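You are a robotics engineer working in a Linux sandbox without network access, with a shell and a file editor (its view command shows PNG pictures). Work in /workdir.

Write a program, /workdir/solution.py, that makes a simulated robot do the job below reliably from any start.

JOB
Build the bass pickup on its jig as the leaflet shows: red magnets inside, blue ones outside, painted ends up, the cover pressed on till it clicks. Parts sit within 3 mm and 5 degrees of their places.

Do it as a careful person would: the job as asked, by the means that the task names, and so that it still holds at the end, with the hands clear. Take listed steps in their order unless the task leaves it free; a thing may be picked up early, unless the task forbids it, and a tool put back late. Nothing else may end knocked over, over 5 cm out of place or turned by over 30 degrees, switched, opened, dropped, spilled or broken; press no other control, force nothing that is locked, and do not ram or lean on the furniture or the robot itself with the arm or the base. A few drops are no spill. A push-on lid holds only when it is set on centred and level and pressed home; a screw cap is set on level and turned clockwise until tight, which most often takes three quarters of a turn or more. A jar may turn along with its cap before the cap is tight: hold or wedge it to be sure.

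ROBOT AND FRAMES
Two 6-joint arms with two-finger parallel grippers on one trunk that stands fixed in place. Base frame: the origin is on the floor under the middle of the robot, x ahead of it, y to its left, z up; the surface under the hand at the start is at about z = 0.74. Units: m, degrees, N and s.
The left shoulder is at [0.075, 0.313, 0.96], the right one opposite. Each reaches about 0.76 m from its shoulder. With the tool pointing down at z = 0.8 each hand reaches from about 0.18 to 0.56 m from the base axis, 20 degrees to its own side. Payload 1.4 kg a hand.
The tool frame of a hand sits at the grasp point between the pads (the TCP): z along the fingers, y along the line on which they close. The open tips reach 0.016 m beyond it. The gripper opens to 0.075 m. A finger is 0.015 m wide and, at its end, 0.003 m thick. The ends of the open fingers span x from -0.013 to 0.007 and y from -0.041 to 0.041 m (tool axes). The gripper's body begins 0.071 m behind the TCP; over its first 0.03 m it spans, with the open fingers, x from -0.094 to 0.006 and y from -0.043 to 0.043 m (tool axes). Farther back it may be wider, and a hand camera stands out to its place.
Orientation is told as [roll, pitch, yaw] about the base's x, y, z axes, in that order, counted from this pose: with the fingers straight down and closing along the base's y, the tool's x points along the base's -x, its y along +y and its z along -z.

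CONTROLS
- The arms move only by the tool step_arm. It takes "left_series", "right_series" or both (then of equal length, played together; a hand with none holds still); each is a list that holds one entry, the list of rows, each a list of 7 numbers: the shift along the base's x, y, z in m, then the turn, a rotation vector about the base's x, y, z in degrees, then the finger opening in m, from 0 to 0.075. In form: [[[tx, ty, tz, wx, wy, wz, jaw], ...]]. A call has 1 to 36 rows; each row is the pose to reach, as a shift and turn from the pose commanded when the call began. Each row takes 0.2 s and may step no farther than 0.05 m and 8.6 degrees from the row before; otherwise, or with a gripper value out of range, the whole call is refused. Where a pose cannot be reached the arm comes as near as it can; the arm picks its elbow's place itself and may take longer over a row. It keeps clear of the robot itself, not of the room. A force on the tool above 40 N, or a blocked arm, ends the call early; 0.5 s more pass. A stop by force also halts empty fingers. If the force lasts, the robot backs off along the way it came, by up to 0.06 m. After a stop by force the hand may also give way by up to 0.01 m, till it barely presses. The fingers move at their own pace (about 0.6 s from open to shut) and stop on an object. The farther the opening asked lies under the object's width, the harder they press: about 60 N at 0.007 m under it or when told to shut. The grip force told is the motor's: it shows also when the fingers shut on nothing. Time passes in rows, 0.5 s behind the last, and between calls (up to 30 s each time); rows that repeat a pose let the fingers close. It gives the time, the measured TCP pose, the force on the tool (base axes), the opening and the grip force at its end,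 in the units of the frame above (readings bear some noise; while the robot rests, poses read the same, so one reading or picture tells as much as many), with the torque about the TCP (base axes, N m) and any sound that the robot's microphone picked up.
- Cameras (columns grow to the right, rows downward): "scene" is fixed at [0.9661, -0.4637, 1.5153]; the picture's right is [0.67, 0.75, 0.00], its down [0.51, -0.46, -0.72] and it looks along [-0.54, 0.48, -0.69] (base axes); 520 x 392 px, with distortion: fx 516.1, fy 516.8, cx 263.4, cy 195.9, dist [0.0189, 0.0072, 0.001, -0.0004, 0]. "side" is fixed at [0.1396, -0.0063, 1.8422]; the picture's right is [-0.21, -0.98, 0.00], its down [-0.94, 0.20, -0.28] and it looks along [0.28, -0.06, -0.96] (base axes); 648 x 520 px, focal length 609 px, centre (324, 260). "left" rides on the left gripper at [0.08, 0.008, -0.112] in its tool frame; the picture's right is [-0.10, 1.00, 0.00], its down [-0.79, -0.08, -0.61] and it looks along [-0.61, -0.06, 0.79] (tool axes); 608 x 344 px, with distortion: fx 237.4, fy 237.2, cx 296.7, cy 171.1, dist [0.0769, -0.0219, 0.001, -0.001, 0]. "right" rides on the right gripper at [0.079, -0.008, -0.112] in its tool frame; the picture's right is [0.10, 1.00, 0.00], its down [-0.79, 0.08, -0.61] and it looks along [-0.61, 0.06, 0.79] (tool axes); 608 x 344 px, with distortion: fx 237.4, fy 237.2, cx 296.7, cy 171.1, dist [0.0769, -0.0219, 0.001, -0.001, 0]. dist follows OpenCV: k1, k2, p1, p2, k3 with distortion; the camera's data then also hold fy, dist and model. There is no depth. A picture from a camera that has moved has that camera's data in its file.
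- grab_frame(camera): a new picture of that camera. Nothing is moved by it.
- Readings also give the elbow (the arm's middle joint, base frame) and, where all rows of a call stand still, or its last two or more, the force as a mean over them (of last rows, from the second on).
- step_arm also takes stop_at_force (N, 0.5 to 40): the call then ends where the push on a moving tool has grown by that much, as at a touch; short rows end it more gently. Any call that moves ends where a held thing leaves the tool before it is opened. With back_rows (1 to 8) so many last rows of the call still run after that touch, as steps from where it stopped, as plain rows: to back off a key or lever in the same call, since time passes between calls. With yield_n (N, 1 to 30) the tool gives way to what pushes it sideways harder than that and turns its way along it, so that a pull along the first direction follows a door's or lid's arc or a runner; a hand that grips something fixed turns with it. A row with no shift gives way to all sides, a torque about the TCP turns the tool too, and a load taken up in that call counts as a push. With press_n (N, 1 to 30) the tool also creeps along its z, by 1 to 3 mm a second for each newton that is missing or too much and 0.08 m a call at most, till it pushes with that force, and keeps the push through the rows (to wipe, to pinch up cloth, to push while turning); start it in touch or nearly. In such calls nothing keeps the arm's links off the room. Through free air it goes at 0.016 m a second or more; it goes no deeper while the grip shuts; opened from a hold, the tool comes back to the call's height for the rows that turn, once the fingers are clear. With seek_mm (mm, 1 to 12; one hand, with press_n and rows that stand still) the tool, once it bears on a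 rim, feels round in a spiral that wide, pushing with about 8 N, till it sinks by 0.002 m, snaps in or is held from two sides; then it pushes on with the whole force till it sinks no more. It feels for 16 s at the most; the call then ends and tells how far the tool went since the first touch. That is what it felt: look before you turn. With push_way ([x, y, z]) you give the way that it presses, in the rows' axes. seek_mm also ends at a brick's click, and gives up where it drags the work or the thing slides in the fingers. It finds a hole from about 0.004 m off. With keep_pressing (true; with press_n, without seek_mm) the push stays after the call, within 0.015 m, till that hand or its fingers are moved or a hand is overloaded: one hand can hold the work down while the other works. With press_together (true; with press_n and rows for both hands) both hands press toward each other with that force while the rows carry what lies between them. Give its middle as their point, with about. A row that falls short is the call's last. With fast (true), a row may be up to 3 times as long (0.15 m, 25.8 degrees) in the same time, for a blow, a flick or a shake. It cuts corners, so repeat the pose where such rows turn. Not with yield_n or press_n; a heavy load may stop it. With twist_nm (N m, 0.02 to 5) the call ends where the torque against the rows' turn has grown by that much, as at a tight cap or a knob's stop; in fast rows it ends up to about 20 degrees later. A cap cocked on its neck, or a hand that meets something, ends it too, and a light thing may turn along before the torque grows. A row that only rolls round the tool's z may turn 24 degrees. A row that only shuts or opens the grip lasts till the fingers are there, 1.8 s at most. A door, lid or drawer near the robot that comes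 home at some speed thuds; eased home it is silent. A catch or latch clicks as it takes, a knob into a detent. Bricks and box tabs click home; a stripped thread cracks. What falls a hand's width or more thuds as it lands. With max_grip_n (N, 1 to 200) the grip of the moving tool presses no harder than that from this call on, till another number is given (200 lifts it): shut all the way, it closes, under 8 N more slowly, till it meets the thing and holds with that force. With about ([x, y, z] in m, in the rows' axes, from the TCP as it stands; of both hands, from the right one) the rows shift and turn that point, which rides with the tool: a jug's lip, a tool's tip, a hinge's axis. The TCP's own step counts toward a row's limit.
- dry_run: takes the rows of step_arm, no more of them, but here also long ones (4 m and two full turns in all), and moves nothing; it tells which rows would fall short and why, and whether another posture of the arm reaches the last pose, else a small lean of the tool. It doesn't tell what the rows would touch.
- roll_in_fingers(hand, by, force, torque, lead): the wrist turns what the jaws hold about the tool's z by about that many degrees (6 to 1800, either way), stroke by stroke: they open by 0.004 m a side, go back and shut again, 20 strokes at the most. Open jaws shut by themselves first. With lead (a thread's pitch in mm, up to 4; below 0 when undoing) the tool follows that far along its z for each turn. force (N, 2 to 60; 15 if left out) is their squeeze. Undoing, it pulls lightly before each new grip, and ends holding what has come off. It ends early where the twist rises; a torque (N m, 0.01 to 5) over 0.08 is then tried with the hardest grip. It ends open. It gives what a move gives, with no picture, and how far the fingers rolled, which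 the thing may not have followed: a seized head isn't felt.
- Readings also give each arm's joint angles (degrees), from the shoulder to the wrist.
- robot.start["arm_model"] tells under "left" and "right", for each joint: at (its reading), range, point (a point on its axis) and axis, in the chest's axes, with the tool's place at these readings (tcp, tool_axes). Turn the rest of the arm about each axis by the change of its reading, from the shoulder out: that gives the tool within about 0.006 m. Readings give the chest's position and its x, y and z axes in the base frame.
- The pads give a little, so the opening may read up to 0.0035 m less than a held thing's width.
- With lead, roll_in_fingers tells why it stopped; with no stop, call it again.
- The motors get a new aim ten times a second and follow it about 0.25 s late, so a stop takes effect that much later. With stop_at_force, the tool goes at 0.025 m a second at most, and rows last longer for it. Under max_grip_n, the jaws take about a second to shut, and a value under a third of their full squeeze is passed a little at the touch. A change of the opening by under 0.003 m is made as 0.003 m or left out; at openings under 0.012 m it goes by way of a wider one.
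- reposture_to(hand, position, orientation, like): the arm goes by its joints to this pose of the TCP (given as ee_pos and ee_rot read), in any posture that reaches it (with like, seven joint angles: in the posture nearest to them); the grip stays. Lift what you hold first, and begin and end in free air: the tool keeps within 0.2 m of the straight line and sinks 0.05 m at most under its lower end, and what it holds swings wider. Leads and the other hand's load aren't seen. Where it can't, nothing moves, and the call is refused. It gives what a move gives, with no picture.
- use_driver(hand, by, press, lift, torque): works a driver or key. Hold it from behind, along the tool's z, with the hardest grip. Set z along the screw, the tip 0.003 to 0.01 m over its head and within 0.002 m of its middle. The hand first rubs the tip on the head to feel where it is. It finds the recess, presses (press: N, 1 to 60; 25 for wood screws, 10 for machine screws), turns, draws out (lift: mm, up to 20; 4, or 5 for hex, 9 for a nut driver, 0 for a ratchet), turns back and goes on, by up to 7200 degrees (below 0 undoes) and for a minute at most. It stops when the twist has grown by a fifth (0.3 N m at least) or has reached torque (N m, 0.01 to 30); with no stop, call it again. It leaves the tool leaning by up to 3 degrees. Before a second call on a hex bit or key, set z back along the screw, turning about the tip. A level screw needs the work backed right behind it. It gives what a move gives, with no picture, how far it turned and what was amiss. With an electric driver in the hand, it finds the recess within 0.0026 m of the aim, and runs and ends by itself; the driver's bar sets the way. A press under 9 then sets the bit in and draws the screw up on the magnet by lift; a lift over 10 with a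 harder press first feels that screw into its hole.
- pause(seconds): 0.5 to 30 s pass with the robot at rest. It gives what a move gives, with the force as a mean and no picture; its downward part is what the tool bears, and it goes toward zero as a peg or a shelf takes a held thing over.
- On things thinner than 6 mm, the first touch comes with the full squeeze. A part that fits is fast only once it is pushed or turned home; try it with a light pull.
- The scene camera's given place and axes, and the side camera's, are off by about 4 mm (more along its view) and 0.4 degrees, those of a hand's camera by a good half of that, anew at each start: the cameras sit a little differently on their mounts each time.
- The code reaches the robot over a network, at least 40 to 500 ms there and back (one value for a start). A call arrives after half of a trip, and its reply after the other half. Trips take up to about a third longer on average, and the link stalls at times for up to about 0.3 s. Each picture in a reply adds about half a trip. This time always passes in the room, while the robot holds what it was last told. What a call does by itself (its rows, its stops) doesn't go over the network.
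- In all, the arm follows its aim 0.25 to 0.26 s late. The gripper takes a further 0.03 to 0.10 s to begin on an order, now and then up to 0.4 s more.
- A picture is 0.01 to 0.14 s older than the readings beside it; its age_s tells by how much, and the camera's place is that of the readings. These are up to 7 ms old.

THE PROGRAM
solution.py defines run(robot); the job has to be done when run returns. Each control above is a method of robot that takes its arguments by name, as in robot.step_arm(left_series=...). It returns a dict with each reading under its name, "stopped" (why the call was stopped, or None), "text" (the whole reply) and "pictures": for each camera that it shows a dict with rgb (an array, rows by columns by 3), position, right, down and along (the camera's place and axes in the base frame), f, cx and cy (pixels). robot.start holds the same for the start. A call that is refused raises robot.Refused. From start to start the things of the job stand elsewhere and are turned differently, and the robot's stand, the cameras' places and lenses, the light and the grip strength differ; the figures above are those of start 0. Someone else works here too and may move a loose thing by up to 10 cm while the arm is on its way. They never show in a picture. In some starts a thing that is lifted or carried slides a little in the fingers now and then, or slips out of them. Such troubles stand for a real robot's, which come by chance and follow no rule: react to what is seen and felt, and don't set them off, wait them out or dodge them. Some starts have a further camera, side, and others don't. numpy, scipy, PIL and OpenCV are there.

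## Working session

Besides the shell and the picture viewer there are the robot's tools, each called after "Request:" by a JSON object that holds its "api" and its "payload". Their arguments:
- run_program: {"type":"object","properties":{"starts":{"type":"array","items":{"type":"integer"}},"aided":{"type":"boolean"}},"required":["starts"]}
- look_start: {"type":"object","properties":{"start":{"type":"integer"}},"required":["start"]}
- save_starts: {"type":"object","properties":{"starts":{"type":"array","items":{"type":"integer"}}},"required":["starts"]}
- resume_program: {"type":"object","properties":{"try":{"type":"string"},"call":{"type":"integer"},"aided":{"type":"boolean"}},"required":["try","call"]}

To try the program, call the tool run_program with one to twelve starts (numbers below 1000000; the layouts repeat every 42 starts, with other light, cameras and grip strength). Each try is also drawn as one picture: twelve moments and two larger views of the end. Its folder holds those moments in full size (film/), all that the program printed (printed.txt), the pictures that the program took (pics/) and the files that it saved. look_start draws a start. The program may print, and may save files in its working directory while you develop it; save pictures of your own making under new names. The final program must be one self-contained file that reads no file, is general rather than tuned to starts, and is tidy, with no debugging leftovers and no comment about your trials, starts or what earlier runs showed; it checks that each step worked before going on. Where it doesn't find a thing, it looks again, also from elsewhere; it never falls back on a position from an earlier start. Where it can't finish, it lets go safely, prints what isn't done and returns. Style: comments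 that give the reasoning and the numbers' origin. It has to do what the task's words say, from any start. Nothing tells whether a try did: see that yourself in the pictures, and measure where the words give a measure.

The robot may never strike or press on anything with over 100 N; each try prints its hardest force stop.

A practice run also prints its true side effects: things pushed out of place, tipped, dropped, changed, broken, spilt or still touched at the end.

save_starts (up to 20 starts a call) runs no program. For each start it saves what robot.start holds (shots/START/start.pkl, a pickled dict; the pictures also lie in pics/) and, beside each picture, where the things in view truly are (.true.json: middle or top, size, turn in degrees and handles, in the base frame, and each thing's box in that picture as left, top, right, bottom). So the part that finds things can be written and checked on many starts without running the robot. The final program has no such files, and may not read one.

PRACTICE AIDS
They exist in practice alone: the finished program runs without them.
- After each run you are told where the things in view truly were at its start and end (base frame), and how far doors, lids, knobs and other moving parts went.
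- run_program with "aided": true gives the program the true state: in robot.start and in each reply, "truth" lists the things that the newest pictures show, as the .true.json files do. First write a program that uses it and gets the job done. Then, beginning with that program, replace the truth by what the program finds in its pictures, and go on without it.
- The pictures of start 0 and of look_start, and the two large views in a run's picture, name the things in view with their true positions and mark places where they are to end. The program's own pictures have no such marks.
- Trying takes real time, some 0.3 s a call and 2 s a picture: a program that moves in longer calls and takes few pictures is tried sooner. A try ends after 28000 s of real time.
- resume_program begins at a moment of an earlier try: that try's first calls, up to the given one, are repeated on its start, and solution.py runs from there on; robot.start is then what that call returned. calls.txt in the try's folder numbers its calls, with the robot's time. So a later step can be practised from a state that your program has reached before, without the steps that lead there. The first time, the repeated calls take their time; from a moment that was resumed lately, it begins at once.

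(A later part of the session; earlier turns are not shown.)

```bash
cd /workdir && cat src/1_base.py src/2_view.py
```

```text
"""Builds the bass pickup on its jig: baseplate, coil, magnets, top plate, cover.

The holes leave about 0.3 mm of play and their lead-ins catch about 1 mm, while the arms'
readings are off by degrees and their joints stick and slip. So every part is measured by its
edges in a hand camera, and a held part is steered onto its seat as both are seen in one picture.

Lengths are in mm and angles in radians; they are converted only where the robot is called.
Poses are 4x4 matrices. A "twist" is a small move (shift, turn) in the moved thing's own axes.
"""
import re
from contextlib import suppress
from itertools import product

import cv2
import numpy as np
from scipy.linalg import block_diag
from scipy.ndimage import gaussian_filter1d
from scipy.spatial.transform import Rotation

DEG = np.pi / 180
TABLE = 740.0                       # height of the table top, from the task
UP = np.array([0.0, 0.0, 1.0])
inv = np.linalg.inv
norm = np.linalg.norm


class Trouble(Exception):
    """A step did not work out; the message says what was noticed."""


# ---------------------------------------------------------------- geometry

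def rigid(shift=(0, 0, 0), turn=(0, 0, 0)):
    """Pose(s) from shift(s) and rotation vector(s)."""
    shift, turn = np.broadcast_arrays(np.asarray(shift, float), np.asarray(turn, float))
    poses = np.tile(np.eye(4), shift.shape[:-1] + (1, 1))
    poses[..., :3, :3] = Rotation.from_rotvec(turn.reshape(-1, 3).copy()).as_matrix().reshape(shift.shape + (3,))
    poses[..., :3, 3] = shift
    return poses


def from_twist(twist):
    return rigid(twist[..., :3], twist[..., 3:])


def turn_of(pose):
    matrix = pose[..., :3, :3]
    return Rotation.from_matrix(matrix.reshape(-1, 3, 3).copy()).as_rotvec().reshape(matrix.shape[:-1])


def to_twist(pose):
    return np.concatenate([pose[..., :3, 3], turn_of(pose)], -1)


def apply(pose, points):
    """The points (n x 3) moved by one pose or by each of many."""
    return np.asarray(points, float) @ np.swapaxes(pose[..., :3, :3], -1, -2) + pose[..., None, :3, 3]


def point(pose, local):
    return pose[..., :3, :3] @ np.asarray(local, float) + pose[..., :3, 3]


def flat(x, y, z, yaw=0.0):
    return rigid((x, y, z), (0, 0, yaw))


def yaw_of(pose):
    return np.arctan2(pose[1, 0], pose[0, 0])


def tilt_of(pose):
    return np.arccos(np.clip(pose[..., 2, 2], -1, 1))


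def lifted(pose, height):
    return rigid((0, 0, height)) @ pose


def drawn_back(tool, distance):
    """The tool's pose(s) as nearly straight up as goes without moving along the closing line."""
    up = UP - tool[..., :3, 1] * tool[..., 2:3, 1]
    return rigid(distance * up / norm(up, axis=-1, keepdims=True)) @ tool


def carried(source, target):
    """The matrix that turns a twist of the source pose into that of a target fixed to it."""
    relative = inv(target) @ source
    turn = relative[:3, :3]
    return np.block([[turn, np.cross(relative[:3, 3], turn.T).T], [np.zeros((3, 3)), turn]])


def spread(*sigmas):
    """Covariance of a twist from three deviations in mm and three in degrees."""
    return np.diag(np.square(np.array(sigmas) * [1, 1, 1, DEG, DEG, DEG]))


FINGERS_DOWN = np.diag([-1.0, 1.0, -1.0, 1.0])      # the tool's axes at zero roll, pitch and yaw


def tool_pose(position, yaw=0.0, lean=0.0):
    """Fingers down, then leant about their closing line (above 0 the camera rises)."""
    return rigid(position, (0, 0, yaw)) @ rigid(turn=(0, lean, 0)) @ FINGERS_DOWN


# ---------------------------------------------------------------- what things look like

class Shape:
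    """A rigid thing as points on its edges. The origin is the middle of its underside, x runs
    along it and z is up. Each point has the edge's direction and the normals of the two faces
    that meet there, which tell from where the edge is seen. skin: points, with normals, that
    have the thing's colour; halo: points just outside its outline, which should not."""

    def __init__(self, size, colour, corner=0.0, kind="plate"):
        self.size, self.colour, self.corner = np.array(size, float), colour, corner
        self.kind = kind            # "plate", or for a magnet "upright" or "lying"
        self.holes, self.posts, self.in_air = [], [], self
        self.swell = 0.15           # pixels by which blur may move the whole outline in or out
        self.edges, self.skin, self.halo = np.zeros((0, 17)), np.zeros((0, 6)), np.zeros((0, 6))

    def add_edge(self, points, along, face_a, face_b, crease=True, depth=0.0):
        """crease: shows also where both faces are in sight. depth: height of the wall under
        (or, below 0, over) the edge, whose other rim blurs into it when seen from above."""
        columns = [np.broadcast_to(c, points.shape) for c in (points, along, face_a, face_b, -depth * UP)]
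        extra = np.tile([float(crease), float(depth < 0)], (len(points), 1))
        self.edges = np.vstack([self.edges, np.hstack(columns + [extra])])

    def add_rim(self, points, normals, height, depth, crease, foot_shows):
        along = np.cross(UP, normals)
        self.add_edge(points + height * UP, along, UP, normals, crease, depth)
        if foot_shows:
            self.add_edge(points, along, -UP, normals, False, -depth)

    def width_in(self, grasp):
        """Its size along the line on which the fingers close, with the tool at that pose in its axes."""
        return self.size[np.abs(grasp[..., :3, 1]).argmax(-1)]

    def corners(self, margin=0.0):
        half = self.size[:2] / 2 + margin
        return np.array([(a * half[0], b * half[1], z) for a in (-1, 1) for b in (-1, 1) for z in (0, self.size[2])])


def ring(count):
    angles = (np.arange(count) + 0.5) * 2 * np.pi / count
    return np.c_[np.cos(angles), np.sin(angles), np.zeros(count)]


def rectangle(length, width, corner, pitch):
    """Points round a rectangle with round corners, and the outward normal at each."""
    inner = np.array([length / 2 - corner, width / 2 - corner, 0])
    normals = [ring(12)] if corner else []
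    points = [np.sign(n) * inner + n * corner for n in normals]
    for axis in (0, 1):
        count = max(int(2 * inner[1 - axis] / pitch), min(7, int(inner[1 - axis])))
        run = np.outer((np.arange(count) + 0.5) / count * 2 - 1, np.eye(3)[1 - axis] * inner[1 - axis])
        for outward in (np.eye(3)[axis], -np.eye(3)[axis]):
            points.append(run + outward * (inner[axis] + corner))
            normals.append(np.tile(outward, (count, 1)))
    return np.vstack(points), np.vstack(normals)


def slab(size, corner, colour, holes=(), posts=(), shaded=True):
    """A plate with round corners, holes (x, y, radius) and posts on its top (x, y, length,
    width, height). shaded: its walls look unlike its top."""
    shape = Shape(size, colour, corner)
    shape.holes, shape.posts = holes, posts
    length, width, height = size
    points, normals = rectangle(length, width, corner, length / 36)
    shape.halo = np.vstack([np.c_[points + margin * normals + z * UP, way * normals][start::4]
                            for margin, start in ((3, 0), (9, 2)) for z, way in ((0, 1), (height, -1))])
    shape.add_rim(points, normals, height, shaded * height, shaded, True)
    for x, y, radius in holes:
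        outward = ring(14 if radius > 4 else 6)
        shape.add_rim(outward * radius + (x, y, 0), -outward, height, 0, shaded, not shaded)
    for x, y, long, wide, high in posts:
        if wide > 5:                # a pin is too thin for its two sides to be told apart
            points, normals = rectangle(long, wide, 0, 8)
            shape.add_rim(points + (x, y, 0), normals, height + high, 0, True, False)
    shape.skin = np.array([(x, y, height, *UP) for x in np.linspace(3 - length / 2, length / 2 - 3, 12)
                           for y in np.linspace(3 - width / 2, width / 2 - 3, 4)
                           if all(np.hypot(x - a, y - b) > radius + 1.5 for a, b, radius in holes)])
    return shape


def rod(length, colour, foot_shows=False, sides_show=False):
    """A magnet: 12 mm thick, its painted end 4.6 mm long with a 1.2 mm chamfer."""
    shape = Shape((12, 12, length), colour, 6, "upright")
    shape.swell, out = 0.5, ring(24)
    along, slope = np.cross(UP, out), (out + UP) / np.sqrt(2)
    shape.add_edge(out * 4.8 + length * UP, along, UP, slope, False)
    shape.add_edge(out * 4.2 + length * UP, along, out - 0.45 * UP, out - 0.45 * UP)    # where, seen aslant, the shade changes
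    shape.add_edge(out * 6 + (length - 1.2) * UP, along, slope, out, False)
    shape.add_edge(out * 6 + (length - 4.6) * UP, along, out, out)
    for height in [length - 2.9] + sides_show * list(np.linspace(2, length - 6, 6)):
        shape.add_edge(out * 6 + height * UP, UP, out + 0.13 * along, out - 0.13 * along, False)
    if foot_shows:
        shape.add_edge(out * 5.5, along, -UP, out, False)
    shape.skin = np.vstack([np.c_[out * 3 + length * UP, out * 0 + UP], np.c_[out * 6 + (length - 2.5) * UP, out]])
    shape.halo = np.vstack([np.c_[out * 8 + (length - 7) * UP, out], np.c_[out * 8 + length * UP, -out]])
    return shape


def upright_rod(length, colour):
    """Upright, the bare steel mirrors the table and gives no edges to trust. In the air its
    foot stands out from what is behind it."""
    shape = rod(length, colour)
    shape.in_air = rod(length, colour, foot_shows=True)
    return shape


def lying_rod(length, colour):
    """On its side, with the painted end toward -x, it mirrors the ceiling and its sides show."""
    shape, pose = rod(length, colour, sides_show=True), rigid((length / 2, 0, 6), (0, -np.pi / 2, 0))
    shape.size, shape.corner, shape.kind = shape.size[::-1], 0.0, "lying"
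    for table in (shape.edges[:, :15], shape.skin, shape.halo):
        table[:] = (table.reshape(-1, 3) @ pose[:3, :3].T).reshape(table.shape)
        table[:, :3] += pose[:3, 3]
    return shape


# Sizes are as measured on the parts; the leaflet gives the order and the colours.
BORES = (-29.25, -9.75, 9.75, 29.25)
JIG = slab((159.3, 88.6, 15), 0, "grey", posts=[(x, 0, 4, 4, 12) for x in (-58, 58)])
BASEPLATE = slab((130.2, 42.2, 5), 5.4, "brass", [(x, 0, 2.25) for x in (-58, 58)], [(x, 0, 3.5, 3.5, 10) for x in (-42, 42)])
COIL = slab((94.6, 29.25, 14), 7.6, "copper", [(x, 0, 6.15) for x in BORES] + [(x, 0, 1.95) for x in (-42, 42)])
TOP_PLATE = slab((96, 30, 4), 6.35, "black", [(x, 0, 6.5) for x in BORES], shaded=False)
COVER = slab((103, 37.1, 21), 5.3, "cream", [(x, 0, 6.75) for x in BORES])
UPRIGHT_MAGNET = {"blue": upright_rod(23, "blue"), "red": upright_rod(26, "red")}
LYING_MAGNET = {"blue": lying_rod(23, "blue"), "red": lying_rod(26, "red")}
PLATE_BOARD = slab((200, 149.5, 10), 6.3, "slate", posts=[(-33, y, 121.6, 7.7, 7) for y in (-19.5, 31.4)])
MAGNET_BOARD = slab((170, 135, 12), 6.7, "slate", [(x, -30, 6.6) for x in (-66, -22, 22, 66)])
MAGNET_HOLE_DEPTH = 7.0
WEIGHT = {"brass": 2.3, "copper": 1.4, "black": 0.15, "cream": 0.25, "red": 0.2, "blue": 0.2}     # N

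# Colours as logarithms relative to the table's wood, which takes out each camera's cast and gain.
# The ranges are those measured on the parts, glare included. "Pink" is red + 0.65 blue: the
# wood's grain leaves it unchanged, so it tells pale brass and copper from the table.
COLOURS = {     # red/green, blue/green, pink, green
    "wood": ((-0.08, 0.13), (-0.16, 0.13), (-0.045, 0.06), (-0.8, 0.25)),
    "grey": ((-0.26, -0.08), (0.2, 0.46), (-0.02, 0.12), (-0.9, 0.6)),
    "paper": ((-0.26, -0.08), (0.16, 0.46), (-0.06, 0.12), (-0.6, 0.8)),
    "slate": ((-0.5, -0.24), (0.3, 0.6), (-0.15, 0.03), (-1.0, 0.2)),
    "brass": ((-0.17, 0.3), (-0.85, 0.19), (-0.5, -0.045), (-1.0, 0.7)),
    "copper": ((-0.1, 0.7), (-0.45, 0.3), (0.07, 0.5), (-1.5, 0.6)),
    "cream": ((-0.24, -0.09), (0.13, 0.33), (-0.06, 0.06), (0.06, 0.8)),
    "black": ((-0.33, 0.0), (0.1, 0.55), (-0.1, 0.2), (-2.5, -0.6)),
    "red": ((0.2, 3.0), (0.05, 0.8), (0.42, 4.0), (-3.3, 0.2)),
    "blue": ((-2.0, -0.2), (0.62, 2.0), (-0.5, 0.5), (-2.5, 0.2)),
}
COLOUR_SOFTNESS = np.float32([0.03, 0.04, 0.02, 0.1])

# One finger in the tool's axes, measured from pictures of it, as cross-sections from the tip
# back: z, x of its back edge, x of its front (camera) edge, thickness.
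FINGER = np.array([(16, -9, 6, 2.9), (5, -14, 6, 4.9), (-11.3, -26, 6, 7.85), (-23, -39, 6, 12.7),
                   (-38, -60, 6, 19), (-50, -95, 7, 23.5), (-66, -95, 7, 25)], float)
TIP_CORNERS = np.array([(6.0, 0, 16), (-9, 0, 16)])     # the line on which the fingers end
FINGERTIP = TIP_CORNERS.mean(0)


def lower_corner(lean):
    return TIP_CORNERS[1 * (lean > 0)]


def finger_section(z, gap, side):
    """The corners of a finger's cross-section: inner back, inner front, outer front, outer back."""
    back, front, thick = (np.interp(-z, -FINGER[:, 0], column) for column in FINGER.T[1:])
    inner, outer = side * gap / 2, side * (gap / 2 + thick)
    return np.array([(back, inner, z), (front, inner, z), (front, outer, z), (back, outer, z)])


def finger_shape(gap):
    """The outline of the open fingers' ends as their own camera sees it. The inner line is that
    of a rounded edge, so it has its own measured points."""
    shape = Shape((0, 0, 0), None)
    facing = np.array([1.0, 0, 0])
    for side in (-1, 1):
        inner = [(np.interp(z, (-18, 0, 3, 12), (-28.7, -17.3, -14.9, -6.7)), side * gap / 2, z) for z in range(10, -13, -2)]
        outer = [finger_section(z, gap, side)[2] for z in range(13, -30, -3)]
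        end = [(5.9, side * (gap / 2 + y), 16) for y in np.linspace(1.2, 2, 5)]
        for line in map(np.array, (inner, outer, end)):
            shape.add_edge(line, np.gradient(line, axis=0), facing, -facing)
    return shape


def hand_spheres(*gaps):
    """Spheres (middle, radius) that fill the hand, in the tool's axes, with the fingers at each of
    the gaps. Body and camera are larger than measured by a few mm, to keep that far off."""
    spheres = [(x, y, -82, 22) for x in (-77, -45, -12) for y in (-37, 0, 37)]
    spheres += [(45, 0, -110, 22), (97, 8, -113, 28), (97, -8, -113, 28), (-44, 0, -130, 40)]
    for gap, z in product(gaps, (14.5, 10, 5, -1, -8, -17, -28, -40, -52)):
        (back, inner, _), _, (front, outer, _), _ = finger_section(z, gap, 1)
        radius = (outer - inner) / 2
        spheres += [(x, side * (inner + radius), z, radius) for x in np.linspace(back + radius, front - radius, 4) for side in (-1, 1)]
    return np.array(spheres)


# ---------------------------------------------------------------- pictures

PLAN_STEP = 2.0                     # mm per cell in top views of the table
PLAN_X = np.arange(220.0, 800.0, PLAN_STEP)
PLAN_Y = np.arange(-640.0, 640.0, PLAN_STEP)
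PLAN = np.stack(np.meshgrid(PLAN_X, PLAN_Y, indexing="ij"), -1)


def sample(image, pixels, smooth=cv2.INTER_LINEAR, border=cv2.BORDER_CONSTANT):
    """The image's values at pixels (... x n x 2)."""
    if pixels.size == 0:
        return np.zeros(pixels.shape[:-1] + image.shape[2:])
    grid = np.clip(pixels, -99, 9999).astype(np.float32).reshape(-1, pixels.shape[-2], 2)
< truncated lines 310-345 >
..."])])
        self.centre = np.array([picture["cx"], picture["cy"]])
        self.distortion = np.array(picture.get("dist", np.zeros(5)), float)
        self.clear = self._not_gripper(*gripper) if gripper else np.ones(self.image.shape[:2], np.float32)
        self.tones, self.wood = self._tones(wood)
        self.held, self._likeness = [], {}      # held: the shape and pose of a part in the hand
        blurred = cv2.GaussianBlur(self.image, (0, 0), 1.3)
        across, down = (cv2.Sobel(blurred, -1, a, 1 - a) / 8 for a in (1, 0))
        self.slopes = np.dstack([(a * b).sum(2) * self.clear for a, b in ((across, across), (across, down), (down, down))])

    def project(self, points):
        """Pixels of points given in the camera's axes."""
        depth = np.maximum(points[..., 2], 1.0)
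        x, y = points[..., 0] / depth, points[..., 1] / depth
        square = np.minimum(x * x + y * y, 3.0)         # the lens model folds back outside the picture
        k1, k2, p1, p2, k3 = self.distortion
        radial = 1 + square * (k1 + square * (k2 + square * k3))
        return np.stack([x * radial + 2 * p1 * x * y + p2 * (square + 2 * x * x),
                         y * radial + 2 * p2 * x * y + p1 * (square + 2 * y * y)], -1) * self.focal + self.centre

    def pixels(self, points):
        """Pixels of points given in the room."""
        return self.project((np.asarray(points) - self.pose[:3, 3]) @ self.pose[:3, :3])

    def ground(self, pixel, height):
        """The point in the room at that height which the pixel shows."""
        ray = np.array([0.0, 0.0, 100.0])
        for _ in range(12):
            ray[:2] += 0.85 * ray[2] * (pixel - self.project(ray)) / self.focal
        ray = self.pose[:3, :3] @ ray
        return self.pose[:3, 3] + ray * (height - self.pose[2, 3]) / min(ray[2], -1e-3)

    def _not_gripper(self, mount, gap):
        solids = [np.array([(x, y, z) for x in (-95, 9) for y in (-57, 57) for z in (-61, -75)])]
        for side in (-1, 1):
            sections = [finger_section(z, gap, side) for z in FINGER[:, 0]]
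            solids += [np.vstack(pair) for pair in zip(sections, sections[1:])]
        mask = np.ones(self.image.shape[:2], np.uint8)
        for solid in solids:
            outline = self.project(apply(inv(mount), solid)).round().astype(np.int32)
            cv2.fillConvexPoly(mask, cv2.convexHull(outline), 0)
        return cv2.erode(mask, np.ones((5, 5)), borderValue=0).astype(np.float32)

    def _tones(self, wood):
        """Each pixel's colour relative to the wood. The wood's hue is taken from a picture that
        is mostly table and then handed on; its brightness follows the camera's exposure."""
        red, green, blue = np.log(cv2.GaussianBlur(self.image, (0, 0), 0.7) + 4).transpose(2, 0, 1)
        tones = np.dstack([red - green, blue - green, green])
        open_tones = tones[self.clear > 0]
        if wood is None:
            wood = np.median(open_tones[open_tones[:, 0] - open_tones[:, 1] > 0.25], 0)
        wooden = open_tones[(np.abs(open_tones - wood) < (0.07, 0.12, 0.7)).all(1)]
        if len(wooden) > 5000:
            wood = np.r_[wood[:2], np.percentile(wooden[:, 2], 65)]
        red, blue, green = (tones - wood).astype(np.float32).transpose(2, 0, 1)
        return np.dstack([red, blue, red + 0.65 * blue, green]), wood

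    def likeness(self, colour):
        """How well each pixel matches a colour, from 0 to 1."""
        if colour not in self._likeness:
            low, high = np.float32(COLOURS[colour]).T
            inside = np.minimum(self.tones - low, high - self.tones) / COLOUR_SOFTNESS
            self._likeness[colour] = np.clip(0.5 + 0.5 * inside.min(2), 0, 1) * self.clear
        return self._likeness[colour]

    def shows(self, points, blockers=()):
        """Which points (camera axes) are in the picture and behind neither the gripper nor one
        of the blockers (shape, pose in the camera), each taken as a box."""
        shown = (sample(self.clear, self.project(points)) > 0.99) & (points[:, 2] > 30)
        shown &= (points[:, :2] ** 2).sum(1) < 2.9 * points[:, 2] ** 2
        for shape, pose in blockers:
            back = inv(pose)
            rays = points @ back[:3, :3].T + 1e-9
            low, high = shape.corners(1.5)[[0, -1]] + [0.5 * UP, -0.7 * UP]
            a, b = (low - back[:3, 3]) / rays, (high - back[:3, 3]) / rays
            enter, leave = np.minimum(a, b).max(1), np.maximum(a, b).min(1)
            shown &= ~((enter < leave) & (enter < 1) & (leave > 0))
        return shown

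    def outline(self, shape, pose, blockers=()):
        """The shape's edge points in sight: in its own axes, their pixels, the edge's normal in the
        picture, their weights, the share they make of all that face the camera, and the side of
        each normal that lies outside the shape."""
        local, along, face_a, face_b, wall = np.split(shape.edges[:, :15], 5, 1)
        crease, foot = shape.edges[:, 15:].T > 0
        to_eye = inv(pose)[:3, 3] - local
        sees_a, sees_b = (face_a * to_eye).sum(1) > 0, (face_b * to_eye).sum(1) > 0
        pixels = self.project(apply(pose, local))
        run = self.project(apply(pose, local + 0.1 * along)) - pixels
        normals = run[:, ::-1] * (1, -1) / (norm(run, axis=1, keepdims=True) + 1e-9)
        # Rims less than 3.5 pixels apart blur into one edge, which lies less surely at the upper one.
        apart = np.abs(((self.project(apply(pose, local + wall)) - pixels) * normals).sum(1)) * sees_b
        merged = (apart < 3.5) & (apart > 0)
        weights = np.where(merged, 1 / (1 + (apart / 0.8) ** 2), np.where(foot, 0.3, 1.0))
        facing = ((sees_a != sees_b) | (sees_a & crease)) & ~(merged & foot)
        points = apply(pose, local)
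        keep = facing & self.shows(points, blockers)
        outward = np.sign(((self.project(apply(pose, local + face_a + face_b)) - pixels) * normals).sum(1)) * (sees_a != sees_b)
        return local[keep], pixels[keep], normals[keep], weights[keep], keep.sum() / max(facing.sum(), 1), outward[keep]

    def edge_offsets(self, pixels, normals, reach):
        """How far along each normal the likeliest edge lies, and its steepness (levels per pixel)."""
        offsets = np.arange(-reach - 3, reach + 3.01, 0.5)
        sideways = np.array([-1.0, 0.0, 1.0])[:, None, None] * (normals[:, ::-1] * (1, -1))
        lines = (pixels + sideways)[:, :, None] + offsets[:, None] * normals[:, None]
        profiles = sample(self.image, lines, cv2.INTER_CUBIC, cv2.BORDER_REPLICATE).mean(0)
        steep = 2 * norm(gaussian_filter1d(profiles, 1.4, axis=1, order=1), axis=2)[:, 5:-5]
        offsets = offsets[6:-6]
        before, here, after = steep[:, :-2], steep[:, 1:-1], steep[:, 2:]
        peaks = here * ((here >= before) & (here > after))
        best = np.arange(len(pixels)), (peaks * np.exp(-0.5 * (offsets / reach) ** 2)).argmax(1)
        bend = np.minimum(before[best] - 2 * here[best] + after[best], -1e-6)
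        return offsets[best[1]] + np.clip(0.25 * (before[best] - after[best]) / bend, -0.25, 0.25), peaks[best]

    def facing(self, surface, pose, blockers):
        """Those of the points (with normals) that are in sight."""
        points, normals = np.split(surface, 2, 1)
        return points[(((inv(pose)[:3, 3] - points) * normals).sum(1) > 0) & self.shows(apply(pose, points), blockers)]

    def colour_at(self, colour, poses, points):
        if colour is None or len(points) == 0:
            return 0.5
        return sample(self.likeness(colour), self.project(apply(poses, points))).mean(-1)

    def search(self, shape, pose, covariance, blockers):
        """The pose, within the covariance, that best fits the patch of colour and the blurred
        edges. Found by drawing many poses and narrowing in on the best of them. The colour
        pulls from afar and so leads at first; the edges are more exact and take over."""
        random = np.random.default_rng(0)
        mean, scatter, stiffness = np.zeros(6), 1.5 * covariance, inv(covariance)
        for count, lead in zip((900, 600, 500, 400, 300, 300, 250, 200, 200, 150, 150, 150), np.linspace(1, 0.2, 12)):
            middle = pose @ from_twist(mean)
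            local, _, normals = self.outline(shape, middle, blockers)[:3]
            if len(local) < 8:
                break
            local, (across, down) = local[::1 + len(local) // 110], normals[::1 + len(local) // 110].T
            twists = mean + random.standard_normal((count, 6)) @ np.linalg.cholesky(scatter).T
            poses = pose @ from_twist(twists)
            slopes = sample(self.slopes, self.project(apply(poses, local)))
            steep = np.sqrt(np.abs(slopes[..., 0] * across ** 2 + 2 * slopes[..., 1] * across * down + slopes[..., 2] * down ** 2))
            inside, outside = (self.colour_at(shape.colour, poses, self.facing(surface, middle, blockers))
                               for surface in (shape.skin, shape.halo))
            scores = (steep / (steep + 8)).mean(1) + lead * (inside - outside) - 0.004 * ((twists @ stiffness) * twists).sum(1)
            best = twists[np.argsort(-scores)[:max(count // 20, 20)]]
            mean, scatter = best.mean(0), 0.75 * np.cov(best.T) + 0.25 * scatter
        return pose @ from_twist(mean)

    def polish(self, shape, start, expected, covariance, blockers):
        """Robust least squares on the edges from the start pose, held toward the expected one.
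        The outline's swell is a seventh unknown, lest it pass for nearness."""
        pose, nudges = start, np.eye(6) * [0.01, 0.01, 0.01, 1e-4, 1e-4, 1e-4]
        stiffness = block_diag(inv(covariance), shape.swell ** -2)
        for reach in (3.0, 2.0, 1.5, 1.5):
            local, pixels, normals, weights, seen, outward = self.outline(shape, pose, blockers)
            if len(local) < 8:
                return Fit(expected)
            offsets, steep = self.edge_offsets(pixels, normals, reach)
            moved = self.project(apply(pose @ from_twist(nudges), local)) - pixels
            slopes = np.c_[(moved * normals).sum(2).T / np.diag(nudges), outward]
            # Neighbouring points share their errors, so all together count as 30 of 0.25 pixel.
            trust = weights * np.clip((steep - 3) / 9, 0, 1) * min(1, 30 / len(local)) / 0.25 ** 2
            prior, change = np.r_[to_twist(inv(expected) @ pose), 0], np.zeros(7)
            for width in reach * np.array([0.6, 0.4, 0.3, 0.25, 0.25]):
                robust = trust / (1 + ((offsets - slopes @ change) / width) ** 2)
                told = slopes.T @ (slopes * robust[:, None])
                change = np.linalg.solve(told + stiffness, slopes.T @ (robust * offsets) - stiffness @ prior)
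            pose = pose @ from_twist(change[:6])
        information = told[:6, :6] - np.outer(told[6, :6], told[6, :6]) / (told + stiffness)[6, 6]
        found = (np.abs(offsets - slopes @ change) < 0.5 + 0.3 / np.sqrt(weights)) & (steep > 4)
        colour = self.colour_at(shape.colour, pose, self.facing(shape.skin, pose, blockers))
        note_swell(self, shape, change[6])
        return Fit(pose, information, np.average(found, weights=np.sqrt(weights)), colour, seen)

    def fit(self, shape, expected, covariance, blockers=()):
        """Measures a shape that is expected at a pose (camera axes) with that covariance."""
        near = self.polish(shape, expected, expected, covariance, blockers)
        if near.seen == 0 or near.edges > 0.9:
            return near
        far = self.polish(shape, self.search(shape, expected, covariance, blockers), expected, covariance, blockers)
        return far if far.merit > near.merit else near

    def spots(self, colour):
        """The middles of lone patches of a colour that have about the size of a magnet's end, and
        a mask of those that are twice as long: the patch plugs nearby have the magnets' colours."""
        likeness = self.likeness(colour)
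        count, labels, boxes, middles = cv2.connectedComponentsWithStats((likeness > 0.5).astype(np.uint8))
        spots, streaks = [], []
        for label in range(1, count):
            if boxes[label, 4] < 6:
                continue
            rows, columns = np.nonzero(labels == label)
            middle = self.ground(middles[label], TABLE + 18)
            sight = self.pose[:3, 3] - middle
            across = np.cross(sight, self.pose[:3, 1]) / norm(np.cross(sight, self.pose[:3, 1]))
            axes = self.pixels(middle + [across, np.cross(sight, across) / norm(sight)]) - middles[label]
            extent = 4 * np.sqrt(np.linalg.eigvalsh(np.cov((np.c_[columns, rows] @ inv(axes)).T)).clip(0))
            if 8 < extent[1] < 18 and extent[0] > 2.5:
                spots.append(middles[label])
            elif extent[1] > 24:
                streaks.append(label)
        return np.array(spots).reshape(-1, 2), cv2.dilate(np.float32(np.isin(labels, streaks)), np.ones((3, 3)))


def top_view(views, colour, height):
    """A map of the table at a height: +1 where the views show the colour, -1 where they show
    bare wood, -0.3 for other things (which may lie on top) and 0 where none of them sees."""
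    total, count = np.zeros(PLAN.shape[:2], np.float32), np.zeros(PLAN.shape[:2], np.float32)
    for view in views:
        pixels = view.pixels(np.dstack([PLAN, np.full(PLAN.shape[:2], height)]))
        total += sample(1.3 * view.likeness(colour) - 0.7 * view.likeness("wood") - 0.3 * view.clear, pixels)
        count += sample(view.clear, pixels)
    return total / np.maximum(count, 1)


def patches(views, shape, height, count):
    """The level poses at that height in which the shape's top best covers its colour, with
    something else all round it, best first. Their y points away from the robot, as the boards' does."""
    length, width, thickness = shape.size
    plan = top_view(views, shape.colour, height + thickness)
    radius = int((np.hypot(length, width) / 2 + 14) / PLAN_STEP)
    x, y = np.mgrid[-radius:radius + 1, -radius:radius + 1] * PLAN_STEP
    yaws, scores = np.arange(-180, 0, 7.5) * DEG, []
    for yaw in yaws:
        outside = np.maximum(np.abs(x * np.cos(yaw) + y * np.sin(yaw)) - length / 2,
                             np.abs(y * np.cos(yaw) - x * np.sin(yaw)) - width / 2)
        body, rim = (outside < -1) & (outside > -25), (outside > 2) & (outside < 12)
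        scores.append(cv2.filter2D(plan, -1, body / body.sum(), borderType=cv2.BORDER_CONSTANT)
                      - cv2.filter2D(plan.clip(0), -1, rim / rim.sum(), borderType=cv2.BORDER_CONSTANT))
    best, turn, found = np.max(scores, 0), np.argmax(scores, 0), []
    while len(found) < count and best.max() > 0.05:
        cell = np.unravel_index(best.argmax(), best.shape)
        found.append(flat(*PLAN[cell], height, yaws[turn[cell]]))
        best[norm(PLAN - PLAN[cell], axis=2) < 0.8 * width] = 0
    return found
```

```bash
cd /workdir && sed -n 10,55p src/2_view.py; cat src/2b_belief.py src/4_world.py
```

```text
def sample(image, pixels, smooth=cv2.INTER_LINEAR, border=cv2.BORDER_CONSTANT):
    """The image's values at pixels (... x n x 2)."""
    if pixels.size == 0:
        return np.zeros(pixels.shape[:-1] + image.shape[2:])
    grid = np.clip(pixels, -99, 9999).astype(np.float32).reshape(-1, pixels.shape[-2], 2)
    return cv2.remap(image, grid, None, smooth, borderMode=border).reshape(pixels.shape[:-1] + image.shape[2:])


class Fit:
    """Where a shape lies in a camera: pose, what the edges tell of its twist (an inverse
    covariance), the share of its edges and of its colour that were found, and the share in sight."""

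    def __init__(self, pose, information=np.zeros((6, 6)), edges=0.0, colour=0.0, seen=0.0):
        self.pose, self.information = pose, information
        self.edges, self.colour, self.seen = edges, colour, seen
        self.surprise = 0.0         # squared deviations from the expected pose, if there is one

    @property
    def good(self):
        return self.edges > 0.55 and self.colour > 0.25 and self.seen > 0.2 and self.surprise < 50

    @property
    def merit(self):
        return (self.edges + 0.3 * self.colour) * min(self.seen + 0.5, 1)


class Placed:
    """Something that has a pose in the room."""
    pose = None

    def nudge(self, twist):
        self.pose = self.pose @ from_twist(twist)


class View(Placed):
    """One picture of a hand camera. pose is the camera's best known place in the room. With
    gripper (the camera's pose on the tool, the opening) the hand's own parts are left out."""

    def __init__(self, picture, gripper=None, wood=None):
        self.image = np.asarray(picture["rgb"], np.float32)
        self.focal = np.array([picture["f"], picture.get("fy", picture["f"])])
        self.centre = np.array([picture["cx"], picture["cy"]])
        self.distortion = np.array(picture.get("dist", np.zeros(5)), float)
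        self.clear = self._not_gripper(*gripper) if gripper else np.ones(self.image.shape[:2], np.float32)
        self.tones, self.wood = self._tones(wood)


# ---------------------------------------------------------------- what is believed

class Belief:
    """One Kalman filter over all that is in doubt: the joints' offsets, the things' poses and
    the cameras' poses in the pictures still in use. Each such item has six numbers and a method
    nudge. Whatever is measured in a picture thus also corrects the arm that took it."""

    def __init__(self):
        self.items, self.doubt = [], np.zeros((0, 0))

    def slots(self, item):
        return 6 * self.items.index(item) + np.arange(6)

    def rates(self, *sources):
        rates = np.zeros((6, len(self.doubt)))
        for item, block in sources:
            rates[:, self.slots(item)] = block
        return rates

    def drop(self, item):
        if item in self.items:
            self.doubt = np.delete(np.delete(self.doubt, self.slots(item), 0), self.slots(item), 1)
            self.items.remove(item)

    def add(self, item, covariance, *sources):
        """Takes in an item with a doubt of its own and that of its sources (item, rates)."""
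        self.drop(item)
        rates = self.rates(*sources)
        shared = rates @ self.doubt
        self.doubt = np.block([[self.doubt, shared.T], [shared, shared @ rates.T + covariance]])
        self.items.append(item)

    def loosen(self, item, covariance):
        self.doubt[np.ix_(self.slots(item), self.slots(item))] += covariance

    def fade(self, offsets, kept):
        offsets.values = offsets.values * kept
        self.doubt[self.slots(offsets)] *= kept
        self.doubt[:, self.slots(offsets)] *= kept
        self.loosen(offsets, offsets.covariance * (1 - kept ** 2))

    def between(self, view, thing):
        """How the thing's pose in the view depends on all items, and its covariance. To that
        comes what a fit is off by however sharp the picture, more so from afar."""
        rates = self.rates((thing, np.eye(6)), (view, -carried(view.pose, thing.pose)))
        distance = norm((view.pose - thing.pose)[:3, 3])
        return rates, rates @ self.doubt @ rates.T + spread(0.1, 0.1, 0.2, 0.3, 0.15, 0.1) * (distance / 150) ** 2

    def learn(self, view, thing, fit):
        """Takes in a fit that was held toward the expected pose with the covariance above."""
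        rates, covariance = self.between(view, thing)
        gain, rest = self.doubt @ rates.T, fit.pose
        for _ in range(2):          # twice, as large turns are not quite linear
            weighed = np.linalg.solve(covariance, to_twist(inv(thing.pose) @ view.pose @ rest))
            for item, change in zip(self.items, (gain @ weighed).reshape(-1, 6)):
                item.nudge(change)
            rest = rest @ from_twist((rates @ gain - covariance) @ weighed)
        self.doubt -= gain @ fit.information @ inv(covariance @ fit.information + np.eye(6)) @ gain.T
        self.doubt = (self.doubt + self.doubt.T) / 2


# ---------------------------------------------------------------- the things on the table

# How far a thing may be from where it is put down in the belief (x, y, z in mm, then degrees).
ANYWHERE_LEVEL = spread(40, 40, 0.2, 0.05, 0.05, 15)
GUESSED_LEVEL = spread(7, 7, 0.3, 0.2, 0.2, 5)          # from its patch of colour alone
GUESSED_LEANING = spread(7, 7, 6, 12, 10, 7)            # likewise, and perhaps propped on an edge
SIGHTED_LEVEL = spread(3, 3, 0.1, 0.05, 0.05, 2)        # from its edges, in one picture from afar
SIGHTED_LEANING = spread(2, 2, 3, 6, 4, 3)
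SIGHTED_UPRIGHT = spread(2.5, 2.5, 0.5, 0.3, 0.3, 0.01)
SIGHTED_LYING = spread(1.5, 2, 0.4, 0.01, 0.5, 8)
SEATED = spread(0.25, 0.25, 0.2, 0.3, 0.1, 0.25)        # the play of a part on its pins
SEATED_LOOSELY = spread(0.8, 0.8, 0.2, 0.3, 0.1, 1)     # and on magnets, which have play themselves

STAND_EDGE = np.float32([160, 865])     # x and z up to which the robot keeps its hands off its stand


class Thing(Placed):
    def __init__(self, name, shape):
        self.name, self.shape = name, shape
        self.former = []            # the pose that it had when it was lost sight of, if any

    @property
    def heights(self):
        return apply(self.pose, self.shape.corners())[:, 2]

    def covers(self, place):
        """Whether a place lies over, in or under the thing."""
        return (np.abs(point(inv(self.pose), place)[:2]) < self.shape.size[:2] / 2 + 3).all()


class Bench:
    """What is known of the table and the things on it."""

    def __init__(self):
        self.belief = Belief()
        self.jig = Thing("jig", JIG)
        self.boards = [Thing("plate board", PLATE_BOARD), Thing("magnet board", MAGNET_BOARD)]
        self.plates = [Thing(name, shape) for name, shape in (("baseplate", BASEPLATE), ("coil", COIL), ("top plate", TOP_PLATE), ("cover", COVER))]
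        self.magnets = [Thing(colour + " magnet", UPRIGHT_MAGNET[colour]) for colour in ("blue", "red", "red", "blue")]
        self.leaflet = None

    def known(self):
        return [thing for thing in [self.jig] + self.boards + self.plates + self.magnets if thing.pose is not None]

    def put(self, thing, pose, covariance, beside=None):
        """Notes a thing at a pose that is known, within the covariance, relative to another."""
        sources = [(beside, carried(beside.pose, pose))] if beside else []
        thing.pose = pose
        self.belief.add(thing, covariance, *sources)

    def forget(self, thing):
        if thing.pose is not None:
            thing.former, thing.pose = [thing.pose], None
            self.belief.drop(thing)

    def blockers(self, view, target=None):
        """What may hide the target from above: all but that which it lies on."""
        lowest = TABLE if target is None or target.pose is None else target.heights.min()
        return view.held + [(thing.shape, inv(view.pose) @ thing.pose) for thing in self.known()
                            if thing is not target and thing.heights.max() > lowest + 3]

    def measure(self, view, thing, start=None, slack=np.zeros((6, 6))):
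        """Measures a thing and learns from it, if it is found where it may be; returns the fit.
        start: where in the camera it was sighted. slack: how far it may have been moved."""
        expected, blockers = inv(view.pose) @ thing.pose, self.blockers(view, thing)
        covariance = self.belief.between(view, thing)[1] + slack
        if start is None:
            fit = view.fit(thing.shape, expected, covariance, blockers)
        else:
            fit = view.polish(thing.shape, start, expected, covariance, blockers)
        surprise = to_twist(inv(expected) @ fit.pose)
        fit.surprise = surprise @ np.linalg.solve(covariance, surprise)
        if fit.good:
            self.belief.loosen(thing, slack)
            self.belief.learn(view, thing, fit)
        return fit

    def sight_jig(self, view):
        """Looks for the jig all over a picture whose camera may be degrees off. The patch of
        colour gives the direction to it well, but not the distance. A corner of the leaflet or
        of a board can pass for a corner of the jig, so at first most of it must show, amid wood."""
        jig, fits = self.jig, []
        for guess in patches([view], JIG, TABLE, 3):
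            guess = inv(view.pose) @ guess
            away = np.r_[inv(guess)[:3, 3], 0, 0, 0]
            fits.append(view.fit(JIG, guess, spread(5, 5, 2, 3, 3, 5) + np.outer(away, away) * 0.06 ** 2, self.blockers(view, jig)))
        for fit in sorted(fits, key=lambda fit: -fit.edges * fit.seen):
            if fit.good and fit.edges > 0.75 and fit.seen > 0.4:
                pose, wood = view.pose @ fit.pose, view.colour_at("wood", fit.pose, view.facing(JIG.halo, fit.pose, ()))
                if jig.pose is None and fit.edges > 0.85 and fit.seen > 0.65 and wood > 0.6:
                    self.put(jig, flat(*pose[:2, 3], TABLE, yaw_of(pose)), ANYWHERE_LEVEL)
                if jig.pose is not None and self.measure(view, jig, fit.pose).good:
                    return True
        return False

    def locate(self, views, shape, guesses, covariance):
        """The pose, near one of the guesses, that the views bear out best, and how well."""
        best = (None, 0.0)
        for guess in guesses:
            shown = [view.outline(shape, inv(view.pose) @ guess)[4] / norm((view.pose - guess)[:3, 3]) for view in views]
            nearest = [views[k] for k in np.argsort(shown)[::-1][:4] if shown[k] > 0]
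            for view in nearest[:3]:
                fit = view.fit(shape, inv(view.pose) @ guess, covariance, self.blockers(view))
                if fit.good:
                    pose, support = view.pose @ fit.pose, 0.0
                    for other in nearest:
                        expected = inv(other.pose) @ pose
                        check = other.polish(shape, expected, expected, spread(1.5, 1.5, 1.5, 0.7, 0.7, 0.7), self.blockers(other))
                        support += check.seen * (check.edges + 0.3 * check.colour - 0.6)
                    best = max(best, (pose, support), key=lambda found: found[1])
        return best

    def find_slabs(self, views):
        """Finds the plates and boards that aren't known. The boards come last, as the plates
        hide much of them. Whatever is found also helps to place the pictures."""
        for thing in self.plates + self.boards:
            if thing.pose is None:
                level = thing in self.boards
                guesses = thing.former + patches(views, thing.shape, TABLE if level else TABLE + 11, 3)
                pose, support = self.locate(views, thing.shape, guesses, GUESSED_LEVEL if level else GUESSED_LEANING)
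                if support > 0.3:
                    pose = flat(*pose[:2, 3], TABLE, yaw_of(pose)) if level else pose
                    self.put(thing, pose, SIGHTED_LEVEL if level else SIGHTED_LEANING, self.jig)
                    for view in views:
                        self.measure(view, thing)

    def footholds(self, place):
        """Where a magnet seen at about this place could have its foot: first on the topmost
        surface there, then in each hole that is near enough."""
        surface, holes = TABLE, []
        for thing in self.known():
            (x, y, _), (length, width, height) = point(inv(thing.pose), place), thing.shape.size
            if thing not in self.magnets and abs(x) < length / 2 - 1 and abs(y) < width / 2 - 1:
                surface = max(surface, point(thing.pose, (x, y, height))[2])
                bottom = height - MAGNET_HOLE_DEPTH if thing in self.boards else 0
                holes += [point(thing.pose, (a, b, bottom)) for a, b, radius in thing.shape.holes if radius > 6 and np.hypot(x - a, y - b) < 9.7]
        return [np.r_[place[:2], surface]] + holes

    def painted_ends(self, views, colour):
        """Points at which several views agree on a spot of the colour, the best borne out first."""
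        patched, found = [(view, *view.spots(colour)) for view in views], []
        for view, spots, _ in patched:
            for spot in spots:
                points = np.array([view.ground(spot, TABLE + height) for height in range(2, 60, 2)])
                votes = np.zeros(len(points))
                for other, seen, streaks in patched:
                    pixels = other.pixels(points)
                    miss = norm(pixels[:, None] - seen, axis=2).min(1, initial=99)
                    shown = other.shows(apply(inv(other.pose), points + UP), self.blockers(other))
                    near = norm(points - other.pose[:3, 3], axis=1) < 380
                    votes += np.where(miss < 5, 1 - (miss / 6) ** 2, shown * (-0.5 * near - sample(streaks, pixels)))
                found.append((votes.max(), points[votes.argmax()]))
        return [place for votes, place in sorted(found, key=lambda item: -item[0]) if votes > 1.3]

    def find_magnets(self, views):
        """Finds the magnets that aren't known. One whose paint is near the floor is lying."""
        for colour, upright in UPRIGHT_MAGNET.items():
            wanted = [magnet for magnet in self.magnets if magnet.pose is None and magnet.shape.colour == colour]
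            length = upright.size[2]
            for place in self.painted_ends(views, colour) if wanted else []:
                ends = [point(magnet.pose, magnet.shape.skin[:, :3].mean(0)) for magnet in self.magnets if magnet.pose is not None]
                if not wanted or self.leaflet.covers(place) or any(norm((end - place)[:2]) < 10 for end in ends):
                    continue
                feet = self.footholds(place)
                foot = min(feet, key=lambda foot: abs(foot[2] + length - place[2]))
                if place[2] - foot[2] > length - 8:
                    wanted[0].shape = upright
                    self.put(wanted.pop(0), rigid(foot), SIGHTED_UPRIGHT, self.jig)
                    continue
                guesses = [flat(*feet[0], yaw) @ flat(length / 2 - 2, 0, 0) for yaw in np.arange(0, 360, 30) * DEG]
                pose, support = self.locate(views, LYING_MAGNET[colour], guesses, SIGHTED_LYING)
                if support > 0.3:
                    wanted[0].shape = LYING_MAGNET[colour]
                    self.put(wanted.pop(0), pose, SIGHTED_LYING, self.jig)

    def find_leaflet(self, views):
        """The leaflet's foot is the first band of paper beyond the jig that is wider than the
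        jig. Its ends are where wood is seen again; unseen table counts as leaflet."""
        paper = cv2.blur(top_view(views, "paper", TABLE), (3, 5), anchor=(1, 0))
        beyond = PLAN_X > self.jig.pose[0, 3] + 72
        rows = np.flatnonzero(beyond & ((paper > 0.55).sum(1) * PLAN_STEP > 260))
        foot, right, left = self.jig.pose[0, 3] + 80, PLAN_Y[0], PLAN_Y[-1]
        if len(rows):
            band = paper[rows[0] + 1]
            middle = np.median(PLAN_Y[paper[rows[0]] > 0.55])
            foot = PLAN_X[rows[0]] - 2
            right = PLAN_Y[(band < -0.5) & (PLAN_Y < middle)].max(initial=right)
            left = PLAN_Y[(band < -0.5) & (PLAN_Y > middle)].min(initial=left)
        # It leans back by 26 degrees and is 320 mm high; its stand is behind it.
        pose = rigid((foot, (left + right) / 2, TABLE), (0, 26 * DEG, 0)) @ rigid((75, 0, 0))
        self.leaflet = Thing("leaflet", Shape((150, left - right, 320), None))
        self.put(self.leaflet, pose, SEATED, self.jig)

    def clearance(self, spheres, but=None, table=TABLE):
        """The least distance between each set of spheres (... x n x 4: middle, radius) and the
        table, the robot's stand or anything on the table. Things count as boxes with round upright edges."""
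        middles, radii = np.float32(spheres[..., :3]), np.float32(spheres[..., 3])
        to_stand = norm((middles[..., ::2] - STAND_EDGE).clip(0), axis=-1)
        least = (np.minimum(middles[..., 2] - table, to_stand) - radii).min(-1)
        for thing in self.known() + [self.leaflet] * (self.leaflet is not None):
            (length, width, height), back = thing.shape.size, np.float32(inv(thing.pose))
            boxes = [(0, 0, height / 2, length, width, height, thing.shape.corner)]
            boxes += [(x, y, height + high / 2, long, wide, high, 0) for x, y, long, wide, high in thing.shape.posts]
            local = middles @ back[:3, :3].T + back[:3, 3]
            for box in np.float32(boxes) if thing is not but else []:
                x, y, z = np.moveaxis(np.abs(local - box[:3]) - box[3:6] / 2, -1, 0)
                side = np.hypot((x + box[6]).clip(0), (y + box[6]).clip(0)) - box[6]
                least = np.minimum(least, (np.hypot(side.clip(0), z.clip(0)) - radii).min(-1))
        return least
```

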